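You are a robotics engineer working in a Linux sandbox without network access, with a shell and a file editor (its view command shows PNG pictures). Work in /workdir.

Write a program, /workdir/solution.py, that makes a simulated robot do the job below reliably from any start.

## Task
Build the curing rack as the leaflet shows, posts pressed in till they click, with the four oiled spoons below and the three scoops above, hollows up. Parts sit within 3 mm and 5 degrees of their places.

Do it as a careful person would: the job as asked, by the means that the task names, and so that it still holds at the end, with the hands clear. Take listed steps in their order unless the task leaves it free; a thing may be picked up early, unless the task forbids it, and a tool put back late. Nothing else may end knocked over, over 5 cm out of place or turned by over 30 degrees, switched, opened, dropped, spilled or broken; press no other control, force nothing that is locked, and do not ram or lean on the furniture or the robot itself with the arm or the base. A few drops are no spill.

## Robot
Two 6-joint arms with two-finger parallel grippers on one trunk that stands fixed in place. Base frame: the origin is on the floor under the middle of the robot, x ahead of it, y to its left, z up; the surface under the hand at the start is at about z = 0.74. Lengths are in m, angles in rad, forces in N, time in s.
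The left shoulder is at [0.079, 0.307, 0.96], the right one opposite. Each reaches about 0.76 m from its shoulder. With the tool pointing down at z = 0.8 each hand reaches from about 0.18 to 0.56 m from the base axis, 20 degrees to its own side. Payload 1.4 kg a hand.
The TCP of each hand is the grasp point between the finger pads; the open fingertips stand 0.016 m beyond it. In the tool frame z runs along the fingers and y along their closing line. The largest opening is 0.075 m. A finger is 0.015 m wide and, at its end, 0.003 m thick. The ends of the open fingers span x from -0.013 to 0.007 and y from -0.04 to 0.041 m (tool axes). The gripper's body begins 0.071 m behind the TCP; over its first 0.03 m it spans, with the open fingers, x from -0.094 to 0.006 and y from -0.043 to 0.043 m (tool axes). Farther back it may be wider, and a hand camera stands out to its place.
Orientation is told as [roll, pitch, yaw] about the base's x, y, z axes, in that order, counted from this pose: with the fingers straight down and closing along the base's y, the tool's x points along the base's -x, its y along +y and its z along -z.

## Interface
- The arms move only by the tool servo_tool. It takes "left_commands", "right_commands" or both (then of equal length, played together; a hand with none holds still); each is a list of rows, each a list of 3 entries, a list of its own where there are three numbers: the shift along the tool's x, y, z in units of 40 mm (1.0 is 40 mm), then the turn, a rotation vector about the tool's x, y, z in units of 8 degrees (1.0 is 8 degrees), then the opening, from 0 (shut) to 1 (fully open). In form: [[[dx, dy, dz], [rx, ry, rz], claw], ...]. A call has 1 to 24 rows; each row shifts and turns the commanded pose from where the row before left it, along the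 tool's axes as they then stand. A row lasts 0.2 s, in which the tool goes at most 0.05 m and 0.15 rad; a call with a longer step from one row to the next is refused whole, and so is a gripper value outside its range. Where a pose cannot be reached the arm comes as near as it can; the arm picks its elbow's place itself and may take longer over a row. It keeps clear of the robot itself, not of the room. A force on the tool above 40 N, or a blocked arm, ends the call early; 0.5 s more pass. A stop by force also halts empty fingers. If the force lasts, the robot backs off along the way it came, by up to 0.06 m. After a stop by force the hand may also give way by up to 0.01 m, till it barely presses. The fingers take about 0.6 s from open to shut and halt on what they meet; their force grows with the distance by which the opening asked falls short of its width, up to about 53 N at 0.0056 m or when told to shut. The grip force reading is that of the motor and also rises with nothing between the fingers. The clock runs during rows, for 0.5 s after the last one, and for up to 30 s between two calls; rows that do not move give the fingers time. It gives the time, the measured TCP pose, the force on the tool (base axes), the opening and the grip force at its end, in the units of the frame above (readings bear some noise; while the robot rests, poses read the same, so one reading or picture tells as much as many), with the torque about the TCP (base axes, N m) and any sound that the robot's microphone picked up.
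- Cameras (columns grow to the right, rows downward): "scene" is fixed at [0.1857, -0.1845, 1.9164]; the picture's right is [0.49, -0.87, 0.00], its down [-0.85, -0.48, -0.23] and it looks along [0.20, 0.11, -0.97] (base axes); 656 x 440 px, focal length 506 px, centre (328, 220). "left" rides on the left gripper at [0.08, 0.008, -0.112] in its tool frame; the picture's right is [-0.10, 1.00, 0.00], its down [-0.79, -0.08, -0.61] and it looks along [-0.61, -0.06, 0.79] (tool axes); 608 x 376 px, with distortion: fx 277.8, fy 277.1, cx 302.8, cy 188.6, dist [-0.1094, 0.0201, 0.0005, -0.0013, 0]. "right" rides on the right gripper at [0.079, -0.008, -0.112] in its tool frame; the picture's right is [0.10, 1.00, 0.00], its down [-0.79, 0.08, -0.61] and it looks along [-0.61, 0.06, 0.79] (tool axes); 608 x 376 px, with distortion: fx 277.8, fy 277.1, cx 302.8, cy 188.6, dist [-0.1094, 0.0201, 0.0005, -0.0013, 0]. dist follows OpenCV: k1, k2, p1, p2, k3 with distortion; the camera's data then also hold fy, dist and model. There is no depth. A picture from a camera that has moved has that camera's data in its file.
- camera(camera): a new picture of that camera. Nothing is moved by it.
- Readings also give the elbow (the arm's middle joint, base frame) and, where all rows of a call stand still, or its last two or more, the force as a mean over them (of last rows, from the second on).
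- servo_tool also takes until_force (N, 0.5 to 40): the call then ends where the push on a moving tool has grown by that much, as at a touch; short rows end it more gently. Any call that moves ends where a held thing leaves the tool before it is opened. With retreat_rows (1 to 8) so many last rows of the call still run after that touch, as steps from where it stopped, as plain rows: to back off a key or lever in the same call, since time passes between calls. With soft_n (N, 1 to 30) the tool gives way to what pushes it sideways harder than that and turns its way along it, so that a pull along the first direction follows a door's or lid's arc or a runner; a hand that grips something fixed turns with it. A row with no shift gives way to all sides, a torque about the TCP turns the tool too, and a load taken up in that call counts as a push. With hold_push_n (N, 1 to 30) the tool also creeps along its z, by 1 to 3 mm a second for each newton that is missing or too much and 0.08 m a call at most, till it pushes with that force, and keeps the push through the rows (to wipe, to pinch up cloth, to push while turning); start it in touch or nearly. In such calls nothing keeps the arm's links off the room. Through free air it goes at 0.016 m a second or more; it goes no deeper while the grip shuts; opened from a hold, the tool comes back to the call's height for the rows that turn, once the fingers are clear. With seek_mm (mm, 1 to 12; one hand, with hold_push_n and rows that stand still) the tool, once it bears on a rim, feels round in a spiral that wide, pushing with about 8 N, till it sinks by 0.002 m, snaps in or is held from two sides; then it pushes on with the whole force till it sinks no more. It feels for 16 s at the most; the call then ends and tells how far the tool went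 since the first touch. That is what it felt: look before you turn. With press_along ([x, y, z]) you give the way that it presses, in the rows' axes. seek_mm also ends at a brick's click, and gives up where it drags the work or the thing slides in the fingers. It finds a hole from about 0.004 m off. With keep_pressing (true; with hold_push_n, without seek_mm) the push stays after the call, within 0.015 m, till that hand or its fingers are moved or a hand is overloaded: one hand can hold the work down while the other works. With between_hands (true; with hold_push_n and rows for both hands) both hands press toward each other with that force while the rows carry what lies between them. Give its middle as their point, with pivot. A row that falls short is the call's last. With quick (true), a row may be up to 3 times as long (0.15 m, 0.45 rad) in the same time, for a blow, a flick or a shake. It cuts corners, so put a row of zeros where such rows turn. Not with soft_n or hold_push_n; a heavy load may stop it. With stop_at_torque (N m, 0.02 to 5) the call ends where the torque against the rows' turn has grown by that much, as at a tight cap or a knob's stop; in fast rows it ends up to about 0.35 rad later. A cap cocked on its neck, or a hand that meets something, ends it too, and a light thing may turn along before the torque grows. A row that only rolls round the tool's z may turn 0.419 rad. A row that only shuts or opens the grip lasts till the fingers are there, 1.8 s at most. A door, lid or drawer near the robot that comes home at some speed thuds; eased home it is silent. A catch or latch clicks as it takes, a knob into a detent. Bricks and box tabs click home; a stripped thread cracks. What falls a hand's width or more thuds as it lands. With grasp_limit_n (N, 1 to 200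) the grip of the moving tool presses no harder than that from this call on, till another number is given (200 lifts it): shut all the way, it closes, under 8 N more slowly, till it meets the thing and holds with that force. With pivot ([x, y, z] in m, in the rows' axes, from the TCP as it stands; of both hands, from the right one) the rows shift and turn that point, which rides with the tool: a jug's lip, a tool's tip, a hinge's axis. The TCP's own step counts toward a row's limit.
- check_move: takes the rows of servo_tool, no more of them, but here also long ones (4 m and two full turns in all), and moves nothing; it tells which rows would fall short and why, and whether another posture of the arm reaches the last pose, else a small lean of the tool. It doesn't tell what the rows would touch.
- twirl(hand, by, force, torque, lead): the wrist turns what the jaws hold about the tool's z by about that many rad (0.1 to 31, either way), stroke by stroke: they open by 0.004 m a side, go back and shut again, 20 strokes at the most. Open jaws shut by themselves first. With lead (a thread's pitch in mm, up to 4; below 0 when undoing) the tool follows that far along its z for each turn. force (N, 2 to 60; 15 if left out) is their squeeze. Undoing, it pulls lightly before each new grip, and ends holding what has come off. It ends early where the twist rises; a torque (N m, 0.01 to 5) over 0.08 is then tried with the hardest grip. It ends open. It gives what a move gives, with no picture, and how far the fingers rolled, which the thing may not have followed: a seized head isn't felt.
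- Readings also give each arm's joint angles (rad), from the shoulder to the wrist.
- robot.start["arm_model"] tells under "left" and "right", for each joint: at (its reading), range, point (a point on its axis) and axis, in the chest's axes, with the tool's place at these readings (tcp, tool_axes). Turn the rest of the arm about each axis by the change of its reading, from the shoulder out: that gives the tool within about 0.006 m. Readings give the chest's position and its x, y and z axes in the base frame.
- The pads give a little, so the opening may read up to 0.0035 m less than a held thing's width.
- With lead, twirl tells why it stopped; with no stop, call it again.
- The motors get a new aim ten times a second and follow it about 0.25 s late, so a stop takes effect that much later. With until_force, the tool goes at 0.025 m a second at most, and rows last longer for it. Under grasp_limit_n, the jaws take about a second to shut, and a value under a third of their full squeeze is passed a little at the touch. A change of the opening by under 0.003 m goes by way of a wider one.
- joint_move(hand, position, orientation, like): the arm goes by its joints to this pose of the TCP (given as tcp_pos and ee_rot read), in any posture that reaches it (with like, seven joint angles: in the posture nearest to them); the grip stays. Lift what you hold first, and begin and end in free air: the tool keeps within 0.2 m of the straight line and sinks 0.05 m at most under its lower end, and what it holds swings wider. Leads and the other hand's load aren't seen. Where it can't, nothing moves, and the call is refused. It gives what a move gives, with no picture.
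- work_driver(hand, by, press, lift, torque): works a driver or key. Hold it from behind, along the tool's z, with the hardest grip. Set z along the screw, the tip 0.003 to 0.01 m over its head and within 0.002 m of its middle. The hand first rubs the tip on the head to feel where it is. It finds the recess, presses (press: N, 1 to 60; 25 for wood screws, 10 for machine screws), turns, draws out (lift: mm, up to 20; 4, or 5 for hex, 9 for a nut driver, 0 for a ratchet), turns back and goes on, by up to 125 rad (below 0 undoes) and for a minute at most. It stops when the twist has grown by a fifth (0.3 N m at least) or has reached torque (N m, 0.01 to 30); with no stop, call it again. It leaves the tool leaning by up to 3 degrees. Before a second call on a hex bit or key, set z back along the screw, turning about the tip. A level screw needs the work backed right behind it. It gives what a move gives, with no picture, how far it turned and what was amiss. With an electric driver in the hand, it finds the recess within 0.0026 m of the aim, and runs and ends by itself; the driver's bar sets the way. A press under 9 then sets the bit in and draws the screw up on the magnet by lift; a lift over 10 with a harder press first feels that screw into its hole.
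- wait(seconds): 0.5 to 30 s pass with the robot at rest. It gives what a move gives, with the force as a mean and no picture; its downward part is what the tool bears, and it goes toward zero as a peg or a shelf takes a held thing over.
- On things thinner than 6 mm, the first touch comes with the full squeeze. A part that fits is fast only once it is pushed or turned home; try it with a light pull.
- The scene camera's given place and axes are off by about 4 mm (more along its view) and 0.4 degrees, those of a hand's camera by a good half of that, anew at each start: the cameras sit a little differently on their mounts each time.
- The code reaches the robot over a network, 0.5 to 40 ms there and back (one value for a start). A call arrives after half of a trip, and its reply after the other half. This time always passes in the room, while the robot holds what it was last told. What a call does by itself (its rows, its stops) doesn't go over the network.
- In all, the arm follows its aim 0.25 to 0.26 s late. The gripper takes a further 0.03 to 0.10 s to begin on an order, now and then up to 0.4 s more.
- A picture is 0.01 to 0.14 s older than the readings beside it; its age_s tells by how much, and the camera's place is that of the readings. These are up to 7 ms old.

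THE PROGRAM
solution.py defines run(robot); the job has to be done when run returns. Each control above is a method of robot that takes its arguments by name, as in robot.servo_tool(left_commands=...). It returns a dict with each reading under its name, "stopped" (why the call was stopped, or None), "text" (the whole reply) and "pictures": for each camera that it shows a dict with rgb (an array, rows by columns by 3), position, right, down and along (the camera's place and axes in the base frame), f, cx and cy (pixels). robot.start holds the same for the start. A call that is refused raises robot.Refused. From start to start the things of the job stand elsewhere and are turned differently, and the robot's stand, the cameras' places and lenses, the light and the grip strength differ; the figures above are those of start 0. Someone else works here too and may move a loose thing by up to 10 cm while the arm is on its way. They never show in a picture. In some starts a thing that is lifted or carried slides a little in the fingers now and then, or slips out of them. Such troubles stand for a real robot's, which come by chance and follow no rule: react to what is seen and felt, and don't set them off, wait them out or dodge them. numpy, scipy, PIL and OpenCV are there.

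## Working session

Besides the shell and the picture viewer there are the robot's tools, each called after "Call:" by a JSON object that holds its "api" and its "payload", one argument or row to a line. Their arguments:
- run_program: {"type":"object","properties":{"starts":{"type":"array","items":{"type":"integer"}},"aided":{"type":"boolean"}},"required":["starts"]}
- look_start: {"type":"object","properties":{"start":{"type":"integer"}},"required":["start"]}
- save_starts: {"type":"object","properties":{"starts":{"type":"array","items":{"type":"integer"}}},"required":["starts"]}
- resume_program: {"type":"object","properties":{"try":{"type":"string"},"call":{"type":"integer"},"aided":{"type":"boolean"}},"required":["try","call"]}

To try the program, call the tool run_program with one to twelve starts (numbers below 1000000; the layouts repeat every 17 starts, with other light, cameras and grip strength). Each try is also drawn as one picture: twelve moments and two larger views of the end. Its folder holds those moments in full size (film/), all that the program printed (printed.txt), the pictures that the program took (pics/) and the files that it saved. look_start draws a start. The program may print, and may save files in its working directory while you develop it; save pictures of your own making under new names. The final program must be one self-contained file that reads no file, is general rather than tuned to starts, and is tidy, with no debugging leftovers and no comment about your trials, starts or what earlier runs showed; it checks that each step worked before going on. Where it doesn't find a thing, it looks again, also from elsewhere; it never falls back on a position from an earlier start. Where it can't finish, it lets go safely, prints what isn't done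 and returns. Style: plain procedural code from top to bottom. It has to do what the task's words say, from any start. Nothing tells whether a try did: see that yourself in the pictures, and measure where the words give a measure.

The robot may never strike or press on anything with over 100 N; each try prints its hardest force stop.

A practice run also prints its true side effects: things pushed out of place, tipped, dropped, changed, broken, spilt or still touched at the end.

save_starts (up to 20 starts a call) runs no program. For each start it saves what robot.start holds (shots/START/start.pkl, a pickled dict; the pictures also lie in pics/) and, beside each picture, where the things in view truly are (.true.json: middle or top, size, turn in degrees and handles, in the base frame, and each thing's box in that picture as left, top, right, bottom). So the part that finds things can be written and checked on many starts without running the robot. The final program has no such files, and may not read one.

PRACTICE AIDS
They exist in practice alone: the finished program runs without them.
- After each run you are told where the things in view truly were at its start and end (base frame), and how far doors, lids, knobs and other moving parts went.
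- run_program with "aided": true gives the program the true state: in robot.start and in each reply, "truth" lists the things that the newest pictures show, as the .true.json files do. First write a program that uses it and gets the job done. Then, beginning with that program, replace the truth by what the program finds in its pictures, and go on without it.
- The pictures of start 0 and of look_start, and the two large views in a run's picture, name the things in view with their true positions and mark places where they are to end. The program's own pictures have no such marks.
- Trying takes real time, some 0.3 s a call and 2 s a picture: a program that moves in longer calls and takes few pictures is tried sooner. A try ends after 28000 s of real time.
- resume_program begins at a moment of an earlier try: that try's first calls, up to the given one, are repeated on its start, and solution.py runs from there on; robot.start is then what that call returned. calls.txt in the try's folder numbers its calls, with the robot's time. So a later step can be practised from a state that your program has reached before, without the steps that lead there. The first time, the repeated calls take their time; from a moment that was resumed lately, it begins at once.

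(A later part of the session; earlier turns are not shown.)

```bash
cd /workdir; cat src/40_fit.py src/50_find.py
```

```text
# ---------------------------------------------------------------- fitting outlines to pictures
#
# Colours are (brightness, redness, blueness) as logarithms, relative to the table's colour.
# For each material: the colour of a level face, that of an upright one, and their spread.

LOOKS = np.array([
    [(0.00, 0.00, 0.00), (0.00, 0.00, 0.00), (0.28, 0.05, 0.05)],
    [(0.24, 0.42, -0.29), (-0.55, 0.42, -0.34), (0.25, 0.07, 0.08)],
    [(0.45, 0.37, -0.14), (-0.45, 0.41, -0.22), (0.28, 0.07, 0.07)],
    [(0.50, 0.37, -0.15), (-0.05, 0.45, -0.25), (0.30, 0.08, 0.08)],
    [(0.61, 0.24, -0.08), (0.00, 0.30, -0.20), (0.28, 0.07, 0.10)],
    [(0.30, 0.31, -0.22), (0.10, 0.31, -0.22), (0.25, 0.06, 0.14)],
    [(-0.22, 0.31, -0.01), (-1.05, 0.32, -0.12), (0.33, 0.10, 0.07)],
    [(-0.70, 0.49, -0.35), (-0.70, 0.49, -0.35), (0.45, 0.15, 0.18)],
    [(-1.40, 0.43, -0.11), (-1.40, 0.43, -0.11), (0.55, 0.14, 0.10)],
    [(0.70, 0.17, 0.07), (0.60, 0.17, 0.07), (0.30, 0.07, 0.08)],
    [(-0.55, 0.18, 0.06), (-0.75, 0.19, 0.05), (0.30, 0.06, 0.06)],
    [(-0.55, 0.18, 0.06), (-0.75, 0.19, 0.05), (0.30, 0.06, 0.06)]])
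TABLE_TINT = np.array([0.8, -0.18, -0.09])
VIEW_SIGMA = np.array([0.15, 0.15, 0.15, 0.08 * DEG, 0.08 * DEG, 0.08 * DEG])
SWELL_SIGMA = 0.5


def log_colour(rgb):
    logs = np.log(np.maximum(rgb, 0) + np.float32(5))
    return np.stack([logs.mean(-1), logs[..., 0] - logs[..., 1], logs[..., 2] - logs[..., 1]], -1)


def plain_colour(colour):
    green = colour[..., 0] - (colour[..., 1] + colour[..., 2]) / 3
    return np.exp(np.stack([green + colour[..., 1], green, green + colour[..., 2]], -1)) - 5


def project(view, points):
    """Pixels of points in the camera's axes; those outside the lens's field land far off."""
    depth = np.maximum(points[..., 2], 1)
    x, y = points[..., 0] / depth, points[..., 1] / depth
    k1, k2, p1, p2, k3 = view["dist"]
    r = np.minimum(x * x + y * y, 3)
    scale = 1 + r * (k1 + r * (k2 + r * k3))
    u = x * scale + 2 * p1 * x * y + p2 * (r + 2 * x * x)
    v = y * scale + p1 * (r + 2 * y * y) + 2 * p2 * x * y
    pixels = np.stack([view["f"] * u + view["cx"], view["fy"] * v + view["cy"]], -1)
    return np.where(((r < 3) & (depth > 1))[..., None], pixels, -1000).astype(np.float32)


def in_picture(view, pixels, border):
    return ((pixels > border) & (pixels < view["size"] - 1 - border)).all(-1)


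def sample(image, pixels):
    return cv2.remap(image, pixels[..., 0], pixels[..., 1], cv2.INTER_LINEAR, borderMode=cv2.BORDER_REPLICATE)


def new_view(state, hand, picture):
    """Prepares a picture: the arm's posture in it and the colour of the table in its light."""
    tool = state["tools"][hand]
    rgb = cv2.GaussianBlur(picture["rgb"].astype(np.float32), (0, 0), 0.6)
    angles, _ = joint_angles(tool["base"], read_camera(picture) @ inverse(tool["mount"]))
    view = {key: picture[key] for key in ("f", "fy", "cx", "cy", "dist")}
    view.update(hand=hand, rgb=rgb, size=np.array(rgb.shape[1::-1]), mount=tool["mount"], angles=angles,
                opening=tool["opening"])
    colours = log_colour(rgb[2::4, 2::4]).reshape(-1, 3)
    if tool["tints"]:
        table = np.median(tool["tints"], 0)
    else:
        table = np.median(log_colour(rgb[320:360, 220:390]).reshape(-1, 3), 0) + TABLE_TINT
    for width in (0.08, 0.06, 0.05, 0.04):
        near = length((colours - table) / [0.7, width, width]) < 1
        if near.mean() > 0.04:
            table = np.median(colours[near], 0)
    if near.mean() > 0.1:
        tool["tints"].append(table)
    view["table"] = table
    return view


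def recall(state, view):
    """Puts the estimate's arm where it stood for a view."""
    set_posture(state, view["hand"], view["angles"], view["opening"])
    return state["tools"][view["hand"]]["camera"]


def stage(state, view):
    """The things that may show in a view, with their poses."""
    other = state["tools"][OTHER[view["hand"]]]
    return [(thing, world_pose(thing)) for thing in state["things"] if thing["parent"] is not other]


def cast(scene, eye, rays):
    """What the rays meet first: distance, index in the scene (-1: table), material and normal."""
    distance = eye[2] / np.maximum(-rays[:, 2], 1e-3)
    owner = np.full(len(rays), -1)
    material = np.full(len(rays), TABLE)
    normal = np.tile([0.0, 0.0, 1.0], (len(rays), 1))
    for index, (thing, pose) in enumerate(scene):
        shape = SHAPES[thing["kind"]]
        origin = (eye - pose[:3, 3]) @ pose[:3, :3]
        local = rays @ pose[:3, :3] + 1e-9
        a, b = (shape["low"] - origin) / local, (shape["high"] - origin) / local
        near = np.flatnonzero(np.maximum(np.minimum(a, b).max(1), 0) < np.minimum(np.maximum(a, b).min(1), distance))
        if not len(near):
            continue
        planes = shape["planes"]
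        slope = local[near].astype(np.float32) @ planes[:, :3].T + np.float32(1e-9)
        crossing = -(planes[:, :3] @ origin + planes[:, 3]).astype(np.float32) / slope
        entries = np.where(slope < 0, crossing, np.float32(0))
        enter = np.maximum.reduceat(entries, shape["starts"], 1)
        leave = np.minimum.reduceat(np.where(slope > 0, crossing, np.float32(1e9)), shape["starts"], 1)
        first = np.where((enter < leave) & (enter > 0), enter, np.float32(1e9)).min(1)
        hit = first < distance[near]
        near, first = near[hit], first[hit]
        facing = planes[(entries[hit] == first[:, None]).argmax(1), :3]
        distance[near], owner[near], material[near] = first, index, shape["material"]
        normal[near] = facing @ pose[:3, :3].T
        spot = origin + local[near] * first[:, None]
        for x, y, z, a, b in shape["holes"]:
            material[near[length((spot - [x, y, z]) / [a, b, 0.3]) < 1]] = shape["lining"]
    return distance, owner, material, normal


def render(scene, view, camera, rays):
    """Like cast, but with the colour to be expected in place of the normal. The hand casts a shadow."""
    distance, owner, material, normal = cast(scene, camera[:3, 3], rays)
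    upright = (1 - np.clip(normal[:, 2], 0, 1)) ** 2.5
    colour = LOOKS[material, 0] + (LOOKS[material, 1] - LOOKS[material, 0]) * upright[:, None]
    x, y, z = apply(view["mount"] @ inverse(camera), camera[:3, 3] + rays * distance[:, None]).T
    under = np.clip([(25 - x) / 15, (x + 110) / 30, (60 - abs(y)) / 30, (70 - z) / 50], 0, 1).prod(0)
    colour[:, 0] -= (material < STEEL) * under * (0.65 * (1 - upright) + 0.9 * upright * np.clip(-z / 12, 0, 1))
    return distance, owner, material, colour


def outline(scene, index, view, camera, most):
    """Points on the edges of a thing that should show in a view, with the colours beside them."""
    thing, pose = scene[index]
    shape = SHAPES[thing["kind"]]
    to_camera = inverse(camera) @ pose
    eye = inverse(to_camera)[:3, 3]
    front = ((eye - shape["points"])[:, None] * shape["normals"]).sum(-1) > 0
    chosen = np.flatnonzero((front[:, 0] != front[:, 1]) | front[:, 0] & shape["sharp"])
    points, tangents = shape["points"][chosen], shape["tangents"][chosen]
    pixels = project(view, apply(to_camera, points))
    along = project(view, apply(to_camera, points + 0.2 * tangents)) - pixels
    spans = length(along) / 0.2 * shape["spans"][chosen] * in_picture(view, pixels, 3)
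    step = max(3, spans.sum() / most)
    picks = np.searchsorted(np.cumsum(spans), np.arange(step / 2, spans.sum(), step))
    if len(picks) < 6:
        return None
    points, pixels, along = points[picks], pixels[picks], unit(along[picks])
    across = unit(np.cross(points - eye, tangents[picks]))
    sideways = along[:, ::-1] * [1, -1]
    scale = ((project(view, apply(to_camera, points + 0.2 * across)) - pixels) * sideways).sum(1) / 0.2
    sideways, scale = sideways * np.sign(scale)[:, None], np.maximum(abs(scale), 0.05)
    beside = points + np.array([-2.2, -0.3, 0.3, 2.2])[:, None, None] * across / scale[:, None]
    hits = render(scene, view, camera, unit(beside - eye).reshape(-1, 3) @ pose[:3, :3].T)
    distance, owner, material, colour = [h.reshape((4, -1) + h.shape[1:]) for h in hits]
    before = distance < length(points - eye) - 1.5
    good = ~(before[1] & before[2]) & ~(before & (owner != index)).any(0) & (material != UNSEEN).all(0)
    good &= (length(colour[1] - colour[2]) > 0.1) & (length(colour[0] - colour[3]) > 0.15)
    for outer, inner in ((0, 1), (3, 2)):
        rounded = shape["smooth"] & (owner[outer] == index) & (owner[inner] == index)
        good &= rounded | (length(colour[outer] - colour[inner]) < 0.3)
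    if good.sum() < 6:
        return None
    return dict(pixels=pixels[good], along=along[good], sideways=sideways[good], step=step,
                rows=(scale[:, None] * np.c_[across, np.cross(points, across)])[good],
                outward=((owner[0] == index) * 1.0 - (owner[3] == index))[good],
                colours=colour[::3, good], materials=material[::3, good], points=points[good])


def edge_peaks(view, edges, reach):
    """For each outline point the likeliest edges within reach pixels: offsets and weights.

    Shadows darken both sides of an edge, so a change of hue counts for more than one of brightness.
    """
    offsets = np.arange(-int(reach) * 2 - 8, int(reach) * 2 + 9) / 2
    lines = edges["pixels"][:, None] + offsets[:, None] * edges["sideways"][:, None]
    profile = sum(sample(view["rgb"], (lines + k * edges["along"][:, None]).astype(np.float32))
                  for k in (-1.2, 0, 1.2)) / 3
    change, grey = profile[:, 2:] - profile[:, :-2], unit(profile[:, 1:-1] + 3)
    slope = np.sqrt((change ** 2).sum(-1) - 0.92 * (change * grey).sum(-1) ** 2 + 1e-3)
    left, middle, right = slope[:, 2:-4], slope[:, 3:-3], slope[:, 4:-2]
    seen = np.stack([profile[:, :-8], profile[:, 8:]])
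    expected = np.minimum(plain_colour(edges["colours"] + view["table"]), 255)[:, :, None]
    light = (seen.sum(-1, keepdims=True) + 6) / (expected.sum(-1, keepdims=True) + 6)
    hues = (log_colour(seen) - log_colour(expected * light))[..., 1:] / LOOKS[edges["materials"], 2, None, 1:]
    common, apart = np.log(light[0] * light[1])[..., 0] / 2, np.log(light[0] / light[1])[..., 0]
    misfit = ((hues[0] + hues[1]) ** 2 / 4 + (hues[0] - hues[1]) ** 2 / 2).sum(-1)
    misfit += (common / np.where(common < 0, 0.7, 0.35)) ** 2 + (apart / 0.42) ** 2
    strength = np.clip((middle - 0.8) / (0.6 + 0.012 * profile[:, 4:-4].mean(-1)), 0, 1)
    weight = ((middle > left) & (middle >= right)) * strength / (1 + (misfit / 10) ** 2)
    place = offsets[4:-4] + 0.25 * (right - left) / np.maximum(2 * middle - left - right, 1e-6)
    best = np.argsort(-weight, 1)[:, :4]
    weight = np.take_along_axis(weight, best, 1)
    return np.take_along_axis(place, best, 1) * (weight > 0), weight


def match(state, edges, places, weights, mean, covariance, tries):
    """The motion that lays the outline on the edges found, searched from several beginnings.

    A seventh number takes up how much fatter or thinner than life the thing shows.
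    """
    rows, mean = np.c_[edges["rows"], edges["outward"]], np.r_[mean, 0]
    covariance = block_diag(covariance, SWELL_SIGMA ** 2)
    precision = np.linalg.inv(covariance)
    spread = np.sqrt(((rows @ covariance) * rows).sum(1).mean())
    guesses = state["random"].normal(size=(tries, 7)) @ np.linalg.cholesky(covariance).T * 1.3 + mean
    guesses[0] = 0
    products = (rows[:, :, None] * rows[:, None]).reshape(-1, 49)
    worth = 1 / (1 + len(rows) / 40)
    for sigma in np.geomspace(max(1.2, spread * 0.5), 0.8, 10):
        errors = places - (guesses @ rows.T)[..., None]
        likely = weights * np.exp(-0.5 * (errors / sigma) ** 2)
        total = likely.sum(-1) + 0.1
        information = ((likely.sum(-1) / total) @ products).reshape(-1, 7, 7) * worth / sigma ** 2
        gradient = ((likely * places).sum(-1) / total) @ rows * worth / sigma ** 2
        guesses = np.linalg.solve(information + precision, (gradient + precision @ mean)[..., None])[..., 0]
    surprise = ((guesses - mean) @ precision * (guesses - mean)).sum(1)
    best = np.argmax(np.log(total).sum(1) / 4 - surprise / 2)
    information, gradient = information[best], gradient[best]
    share = information[:6, 6] / (information[6, 6] + precision[6, 6])
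    return dict(twist=guesses[best, :6], surprise=surprise[best], support=likely[best].max(-1).mean(),
                information=information[:6, :6] - np.outer(share, information[6, :6]),
                gradient=gradient[:6] - share * gradient[6])


def measure(state, thing, view, most=160, size_sigma=0.0):
    """Fits a thing to a view. Nothing is changed yet; None where too little of it shows.

    Size_sigma is the share by which its size, and so its distance, may mislead.
    """
    camera = state["tools"][view["hand"]]["camera"]
    scene = stage(state, view)
    index = [t is thing for t, _ in scene].index(True)
    pose, eye = scene[index][1], world_pose(camera)
    rows = jacobian(state, thing, pose) - jacobian(state, camera, pose)
    noise = np.diag(VIEW_SIGMA ** 2)
    covariance = rows @ state["covariance"] @ rows.T + noise
    twist, fit = np.zeros(6), None
    for attempt in range(4):
        scene[index] = (thing, pose @ motion(twist))
        edges = outline(scene, index, view, eye, most)
        if edges is None:
            return None
        spread = np.sqrt(((edges["rows"] @ covariance) * edges["rows"]).sum(1).max())
        reach = np.clip(2.5 * spread + 2, 3, 30 if attempt == 0 else 5)
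        places, weights = edge_peaks(view, edges, reach)
        fit = match(state, edges, places, weights, -twist, covariance,
                    24 if attempt == 0 and reach > 5 else 1)
        gradient = fit["gradient"] + fit["information"] @ twist
        twist = twist + fit["twist"]
        if abs(edges["rows"] @ fit["twist"]).max() < 1.5:
            break
    sight = size_sigma * (inverse(pose) @ eye)[:3, 3]
    noise[:3, :3] += np.outer(sight, sight)
    soften = np.linalg.inv(np.eye(6) + fit["information"] @ noise)
    fit.update(rows=rows, information=soften @ fit["information"], gradient=soften @ gradient,
               twist=twist, shown=len(edges["rows"]) * edges["step"], edges=edges)
    return fit


def presence(state, thing, view):
    """Of 100 points in a thing, how many show like it in a view, and how many like the background."""
    camera = world_pose(state["tools"][view["hand"]]["camera"])
    points = apply(world_pose(thing), SHAPES[thing["kind"]]["inside"])
    pixels = project(view, apply(inverse(camera), points))
    shown = in_picture(view, pixels, 3)
    if not shown.any():
        return 0, 0
    rays = unit(points[shown] - camera[:3, 3])
    others = [entry for entry in stage(state, view) if entry[0] is not thing]
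    front, behind = render([(thing, world_pose(thing))], view, camera, rays), render(others, view, camera, rays)
    seen = log_colour(sample(view["rgb"], pixels[None, shown])[0])
    own, other = [log_colour(np.minimum(plain_colour(hit[3] + view["table"]), 255)) for hit in (front, behind)]
< truncated lines 275-373 >
...s:
        inside = footprint(kind, turn(2, yaw * DEG) @ attitude, -half * cell, (2 * half + 1,) * 2, cell)
        ring = cv2.dilate(inside, margin) - (cv2.dilate(inside, np.ones((3, 3))) if stride == 1 else inside)
        kernel = inside / inside.sum() - ring / ring.sum()
        score = cv2.filter2D(share, -1, kernel.astype(np.float32), borderType=cv2.BORDER_CONSTANT)
        best_yaw[score > best] = yaw
        best = np.maximum(best, score)
    peaks = np.argwhere((best == cv2.dilate(best, margin)) & (best > least))
    found = [(best[i, j], shift(*MAP_CORNER + cell * np.array([i, j])) @ turn(2, best_yaw[i, j] * DEG))
             for i, j in peaks]
    return sorted(found, key=lambda f: -f[0])[:count]


def snapshot(state):
    movers = state["things"] + [tool["camera"] for tool in state["tools"].values()]
    return (state["covariance"].copy(), list(state["things"]), [(t, t["pose"]) for t in movers],
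            [(tool, tool["errors"].copy(), tool["angles"], tool["opening"]) for tool in state["tools"].values()])


def restore(state, saved):
    state["covariance"], state["things"] = saved[0].copy(), list(saved[1])
    for thing, pose in saved[2]:
        thing["pose"] = pose
    for tool, errors, angles, opening in saved[3]:
        tool.update(errors=errors.copy(), angles=angles, droop=droop(angles), opening=opening)
        pose_tool(tool)


def best_views(state, views, kind, pose, count):
    """The views that show a thing at pose best, the best one first."""
    points = apply(pose, SHAPES[kind]["points"][::max(1, len(SHAPES[kind]["points"]) // 60)])
    worth = []
    for view in views:
        weight = look_up(state, view, labels_of(state, view), points[None])[1]
        eye = world_pose(state["tools"][view["hand"]]["camera"])[:3, 3]
        worth.append((weight ** 0.3).mean() ** 2 / length(pose[:3, 3] - eye))
    return [views[i] for i in np.argsort(worth)[::-1][:count] if worth[i] > 0.15 * max(worth)]


def trial(state, views, kind, pose, sigma):
    """How well a thing near pose would explain the views (0 to 1), and its fitted pose."""
    saved = snapshot(state)
    thing = add_thing(state, kind, pose, sigma)
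    shown, backed, votes = 0, 0, np.zeros(2)
    for repeat in range(2):
        for view in views:
            recall(state, view)
            fit = measure(state, thing, view, 110)
            if fit and fit["support"] > 0.25 and repeat == 0:
                accept(state, fit)
                ground(state, thing)
            if fit and repeat:
                shown, backed = shown + fit["shown"], backed + fit["shown"] * fit["support"]
                votes += presence(state, thing, view)
        if thing["pose"] is pose:
            break
    pose = thing["pose"]
    restore(state, saved)
    return backed / (shown + 25) * min(1, (votes[0] + 1) / (votes.sum() + 1) / 0.9) ** 2, pose


def depth_in(kind, pose, points):
    """The distance of points from a thing's boxes, below zero inside them."""
    boxes = SHAPES[kind]["boxes"]
    local = apply(inverse(pose), points)[..., None, :]
    if kind in ("post", "spacer"):
        local[..., 0], local[..., 1] = length(local[..., :2]), 0
    beyond = np.maximum(boxes[:, 0] - local, local - boxes[:, 1])
    return (length(np.maximum(beyond, 0)) + np.minimum(beyond.max(-1), 0)).min(-1)


def taken(state, kind, pose):
    """Whether a thing at pose would lie within one that is known already."""
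    points = apply(pose, SHAPES[kind]["inside"])
    for thing in state["things"]:
        alike = SHAPES[thing["kind"]]["material"] == SHAPES[kind]["material"]
        if thing["kind"] != "leaflet" and (depth_in(thing["kind"], world_pose(thing), points) < 9 * alike).mean() > 0.5:
            return True
    return False


def lowest_point(kind, pose):
    corners = apply(pose, SHAPES[kind]["corners"])
    return corners[corners[:, 2].argmin()]


def touch(state, thing, point, height):
    """Takes into account that a point of a thing is at a height."""
    information = np.diag([0, 0, 4.0, 0, 0, 0])
    fuse(state, jacobian(state, thing, shift(*point)), information, information[2] * (height - point[2]))


def ground(state, thing):
    """Takes into account that a thing cannot reach into the table."""
    point = lowest_point(thing["kind"], world_pose(thing))
    if point[2] < -0.5:
        touch(state, thing, point, 0)


def resting(kind, attitude, height=0.0):
    """The pose of a thing in an attitude with its middle over the origin, at a height."""
    corners = apply(attitude, SHAPES[kind]["corners"])
    low, high = corners.min(0), corners.max(0)
    return shift(*-(low + high)[:2] / 2, height - low[2]) @ attitude


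def ways_to_lie(kind, tumbled):
    """For a kind: the materials that show, its footprint's attitude, its yaws, and what to try.

    Each try is a kind, a pose within the footprint's frame, and its spread along the table's axes.
    """
    level = np.eye(4)
    if kind in COMBS:
        rolls = (0, 90, -90, 180) if tumbled else (0,)
        spread = SEARCH_SIGMA + tumbled * np.array([0, 0, 4, 3 * DEG, 3 * DEG, 0])
        return (BEECH, PALE), level, range(0, 180, 3), [
            (comb, resting(comb, turn(0, roll * DEG)), spread) for comb in COMBS for roll in rolls]
    if kind in CARVED:
        rolls = (0, 45, -45, 90, -90, 180) if tumbled else (0, 45, -45)
        return (PALE, HOLLOW), level, range(0, 360, 6), [
            (kind, resting(kind, turn(0, roll * DEG), 3 if roll else 8), ASKEW_SIGMA) for roll in rolls]
    if kind == "post":
        lying = resting(kind, turn(1, 90 * DEG))
        return (BEECH,), lying, range(0, 180, 6), [(kind, shift(z=z) @ lying, ASKEW_SIGMA) for z in (0, 18)]
    if kind == "spacer":
        lying = [turn(2, yaw * DEG) @ resting(kind, turn(1, 90 * DEG)) for yaw in range(0, 180, 30)]
        spread = SEARCH_SIGMA + [0, 0, 0, 0, 0, 10 * DEG]
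        poses = [shift(z=z) @ pose for z in (0, BOARD_TOP) for pose in [level] + lying] if tumbled else [level]
        return (DARK,), level, [0], [(kind, pose, spread) for pose in poses]
    return (DARK,), level, range(0, 180, 3), [(kind, level, SEARCH_SIGMA * [2, 1, 1, 1, 1, 1])]


def missing(state):
    """The kinds of the things that are not accounted for, one entry for each thing."""
    return [kind for kind, count in STOCK.items() for _ in range(count - len(things_of(state, kind)))]


def search(state, views, outlines, tumbled=False):
    """Adds the missing things that the views show; those of the given outlines compete."""
    saved, wanted, results = snapshot(state), missing(state), []
    for kind in outlines:
        materials, attitude, yaws, tries = ways_to_lie(kind, tumbled)
        tries = [t for t in tries if t[0] in wanted]
        if not tries:
            continue
        height = 0.8 * apply(attitude, SHAPES[kind]["corners"])[:, 2].max() + 4
        share, _ = top_view(state, views, height, materials)
        share *= np.kron(state["table"] > 0, np.ones((2, 2), bool))
        for thing in state["things"]:
            if SHAPES[thing["kind"]]["material"] in materials:
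                share *= 1 - footprint(thing["kind"], world_pose(thing), MAP_CORNER, MAP_SHAPE)
        count = sum(wanted.count(name) for name in {t[0] for t in tries}) + (10 if kind == "spacer" else 4)
        for score, place in candidates(share, kind, attitude, yaws, count, 0.2):
            chosen = best_views(state, views, kind, place @ attitude, 3)
            for name, pose, spread in tries:
                if not taken(state, name, place @ pose):
                    sigma = (abs(adjoint(inverse(pose))[3:, 3:]) @ spread.reshape(2, 3).T).T.ravel()
                    results.append((name, sigma) + trial(state, chosen, name, place @ pose, sigma))
    restore(state, saved)
    found = []
    for name, sigma, support, pose in sorted(results, key=lambda r: -r[2]):
        real = support > 0.33 and lowest_point(name, pose)[2] > -4
        if real and name in missing(state) and not taken(state, name, pose):
            found.append(add_thing(state, name, pose, np.minimum(sigma, np.repeat([2, 5 * DEG], 3))))
    refine(state, views, found)
    return found


def refine(state, views, things):
    """Fits things to earlier views."""
    for view in views:
        recall(state, view)
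        for thing in things:
            fit = measure(state, thing, view)
            if fit and fit["support"] > 0.45 and fit["shown"] > 40 and fit["surprise"] < 30:
                accept(state, fit)
                ground(state, thing)


def find_board(state, views, least_views):
    """Finds the board and calibrates the arms on it, beginning with the clearest view. Tells if it could."""
    saved, board = snapshot(state), state["board"]
    guesses = []
    for view in views:
        share, _ = top_view(state, [view], BOARD_TOP, (OAK,))
        guesses += [(score, pose, view) for score, pose in
                    candidates(share, "board", np.eye(4), range(-140, -39, 5), 1, 0.2)]
    for _, pose, first in sorted(guesses, key=lambda g: -g[0])[:4]:
        restore(state, saved)
        set_pose(state, board, pose, None, np.array([25, 25, 0.05, 1e-4, 1e-4, 5 * DEG]))
        waiting, hands = [first] + [v for v in best_views(state, views, "board", pose, 9) if v is not first], []
        for least in (0.75, 0.65, 0.6):
            for view in list(waiting):
                recall(state, view)
                fit = measure(state, board, view)
                if fit and fit["support"] > least and fit["shown"] > (120 if view["hand"] in hands else 250):
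                    accept(state, fit)
                    waiting = [v for v in waiting if v is not view]
                    hands.append(view["hand"])
        if len(hands) >= least_views:
            return True
    restore(state, saved)
    return False


def find_leaflet(state, views):
    """Finds the leaflet by its foot, which stands behind the board."""
    share, _ = top_view(state, views, 10, (PAPER,))
    across, ahead = grid(np.arange(-240, 241, 10), np.arange(-30, 41, 10))
    inside = (abs(across) < 210) & (ahead > 0)
    weight = np.where(inside, 1 / inside.sum(), -1 / (~inside).sum())
    x, y, yaw = grid(np.arange(75, 330, 8), np.arange(-300, 301, 12), np.arange(-15, 16, 3))
    board = state["board"]["pose"]
    poses = shift(board[0, 3] + x, board[1, 3] + y) @ turn(2, (yaw - 90) * DEG)
    cells = (apply(poses, np.c_[across, ahead, 0 * ahead])[..., :2] - MAP_CORNER) / CELL
    scores = sample(share, cells[..., ::-1].astype(np.float32)) @ weight
    if scores.max() > 0.3:
        foot = poses[scores.argmax()]
        leaflet = add_thing(state, "leaflet", foot @ turn(0, 60 * DEG), np.zeros(6))
        loosen(state, leaflet, np.array([8, 6, 1, 2 * DEG, 0, 2 * DEG]), foot)
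        for view in best_views(state, views, "leaflet", leaflet["pose"], 6) * 2:
            recall(state, view)
            fit = measure(state, leaflet, view)
            if fit and fit["support"] > 0.3:
                accept(state, fit)


def find_posts(state, views, holder):
    """Adds the posts that stand in the holder."""
    posts = [add_thing(state, "post", shift(x, 0, HOLDER_FLOOR), np.array([1, 1, 1, DEG, DEG, 1e-3]), holder)
             for x in (-75, -25, 25, 75)]
    for post in posts:
        supports = []
        for view in best_views(state, views, "post", world_pose(post), 5):
            recall(state, view)
            fit = measure(state, post, view)
            if fit and fit["shown"] > 40:
                supports.append(fit["support"])
        if max(supports, default=0) < 0.5 or len(things_of(state, "post")) > STOCK["post"] and max(supports) < 0.6:
            remove_thing(state, post)


def obstacle_field(heights):
    """The distance of each cell from obstacles of the given heights and from the robot's stand."""
    heights = heights.copy()
    heights[:4, 60:260] = np.maximum(heights[:4, 60:260], 120)
    heights[:1, 88:112] = heights[:1, 208:232] = 290
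    free = np.arange(0, 380, FIELD_CELL[2]) >= heights[..., None]
    return np.minimum(distance_transform_edt(free, FIELD_CELL) - 6, 100).astype(np.int8)


def map_table(state, views):
    """Maps how far each cell lies inside the table's edge."""
    share, seen = top_view(state, views, 0, (TABLE,))
    green = cv2.morphologyEx(((share > 0.7) & (seen > 0.02)).astype(np.uint8), cv2.MORPH_OPEN, np.ones((5, 5)))
    pieces = cv2.connectedComponents(green)[1]
    beside = cv2.dilate(footprint("board", state["board"]["pose"], MAP_CORNER, MAP_SHAPE), np.ones((41, 41)))
    joined = np.isin(pieces, pieces[(beside > 0) & (pieces > 0)]).astype(np.uint8)
    table = cv2.fillConvexPoly(np.zeros(MAP_SHAPE, np.uint8), cv2.convexHull(cv2.findNonZero(joined)), 1)
    state["table"] = cv2.distanceTransform(table, cv2.DIST_L2, 3)[::2, ::2] * CELL


def map_obstacles(state, views):
    """Maps the height of whatever else stands on the table by carving out the free space."""
    levels = np.arange(5, 280, 15)
    points = np.vstack([map_points(z, 2) for z in levels])
    free = np.zeros(points.shape[:2], bool)
    for view in views:
        labels = labels_of(state, view)
        strange = (labels != TABLE) & ~owners(state, view, state["things"])
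        strange = cv2.morphologyEx(strange.astype(np.uint8), cv2.MORPH_OPEN, np.ones((5, 5)))
        free |= look_up(state, view, np.where(labels == NOTHING, NOTHING, strange).astype(np.uint8), points)[0] == 0
    solid_so_far = np.cumprod(~free.reshape((len(levels),) + state["table"].shape), 0)
    heights = np.r_[0, levels + 15][solid_so_far.sum(0)] * (state["table"] > 12)
    heights = cv2.morphologyEx(heights.astype(np.float32), cv2.MORPH_OPEN, np.ones((2, 2)))
    state["heights"] = heights
    state["field"] = obstacle_field(heights)


def find_parts(state, views, tumbled=False):
    """Adds whatever the views show of the missing things."""
    for outlines in (COMBS[:1], ["spoon", "scoop"], ["holder", "spoon rest", "scoop rest"], ["spacer"], ["post"]):
        if not tumbled and outlines[0] == "post":
            continue
        for thing in search(state, views, outlines, tumbled):
            if thing["kind"] == "holder":
                find_posts(state, views, thing)


def take_stock(state, views):
    """Finds what the views show of the board, the leaflet, the rests and the parts. Tells if the board is there."""
    for view in views[::3]:
        recall(state, view)
        for finger in state["tools"][view["hand"]]["fingers"]:
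            fit = measure(state, finger, view)
            if fit and fit["support"] > 0.45:
                accept(state, fit)
    if not find_board(state, views, 3):
        return False
    for view in views:
        view.pop("labels", None)
    map_table(state, views)
    find_leaflet(state, views)
    for _ in range(2):
        find_parts(state, views)
    refine(state, views, [t for t in state["things"] if t["slot"] is not None and t["kind"] != "leaflet"])
    return True
```

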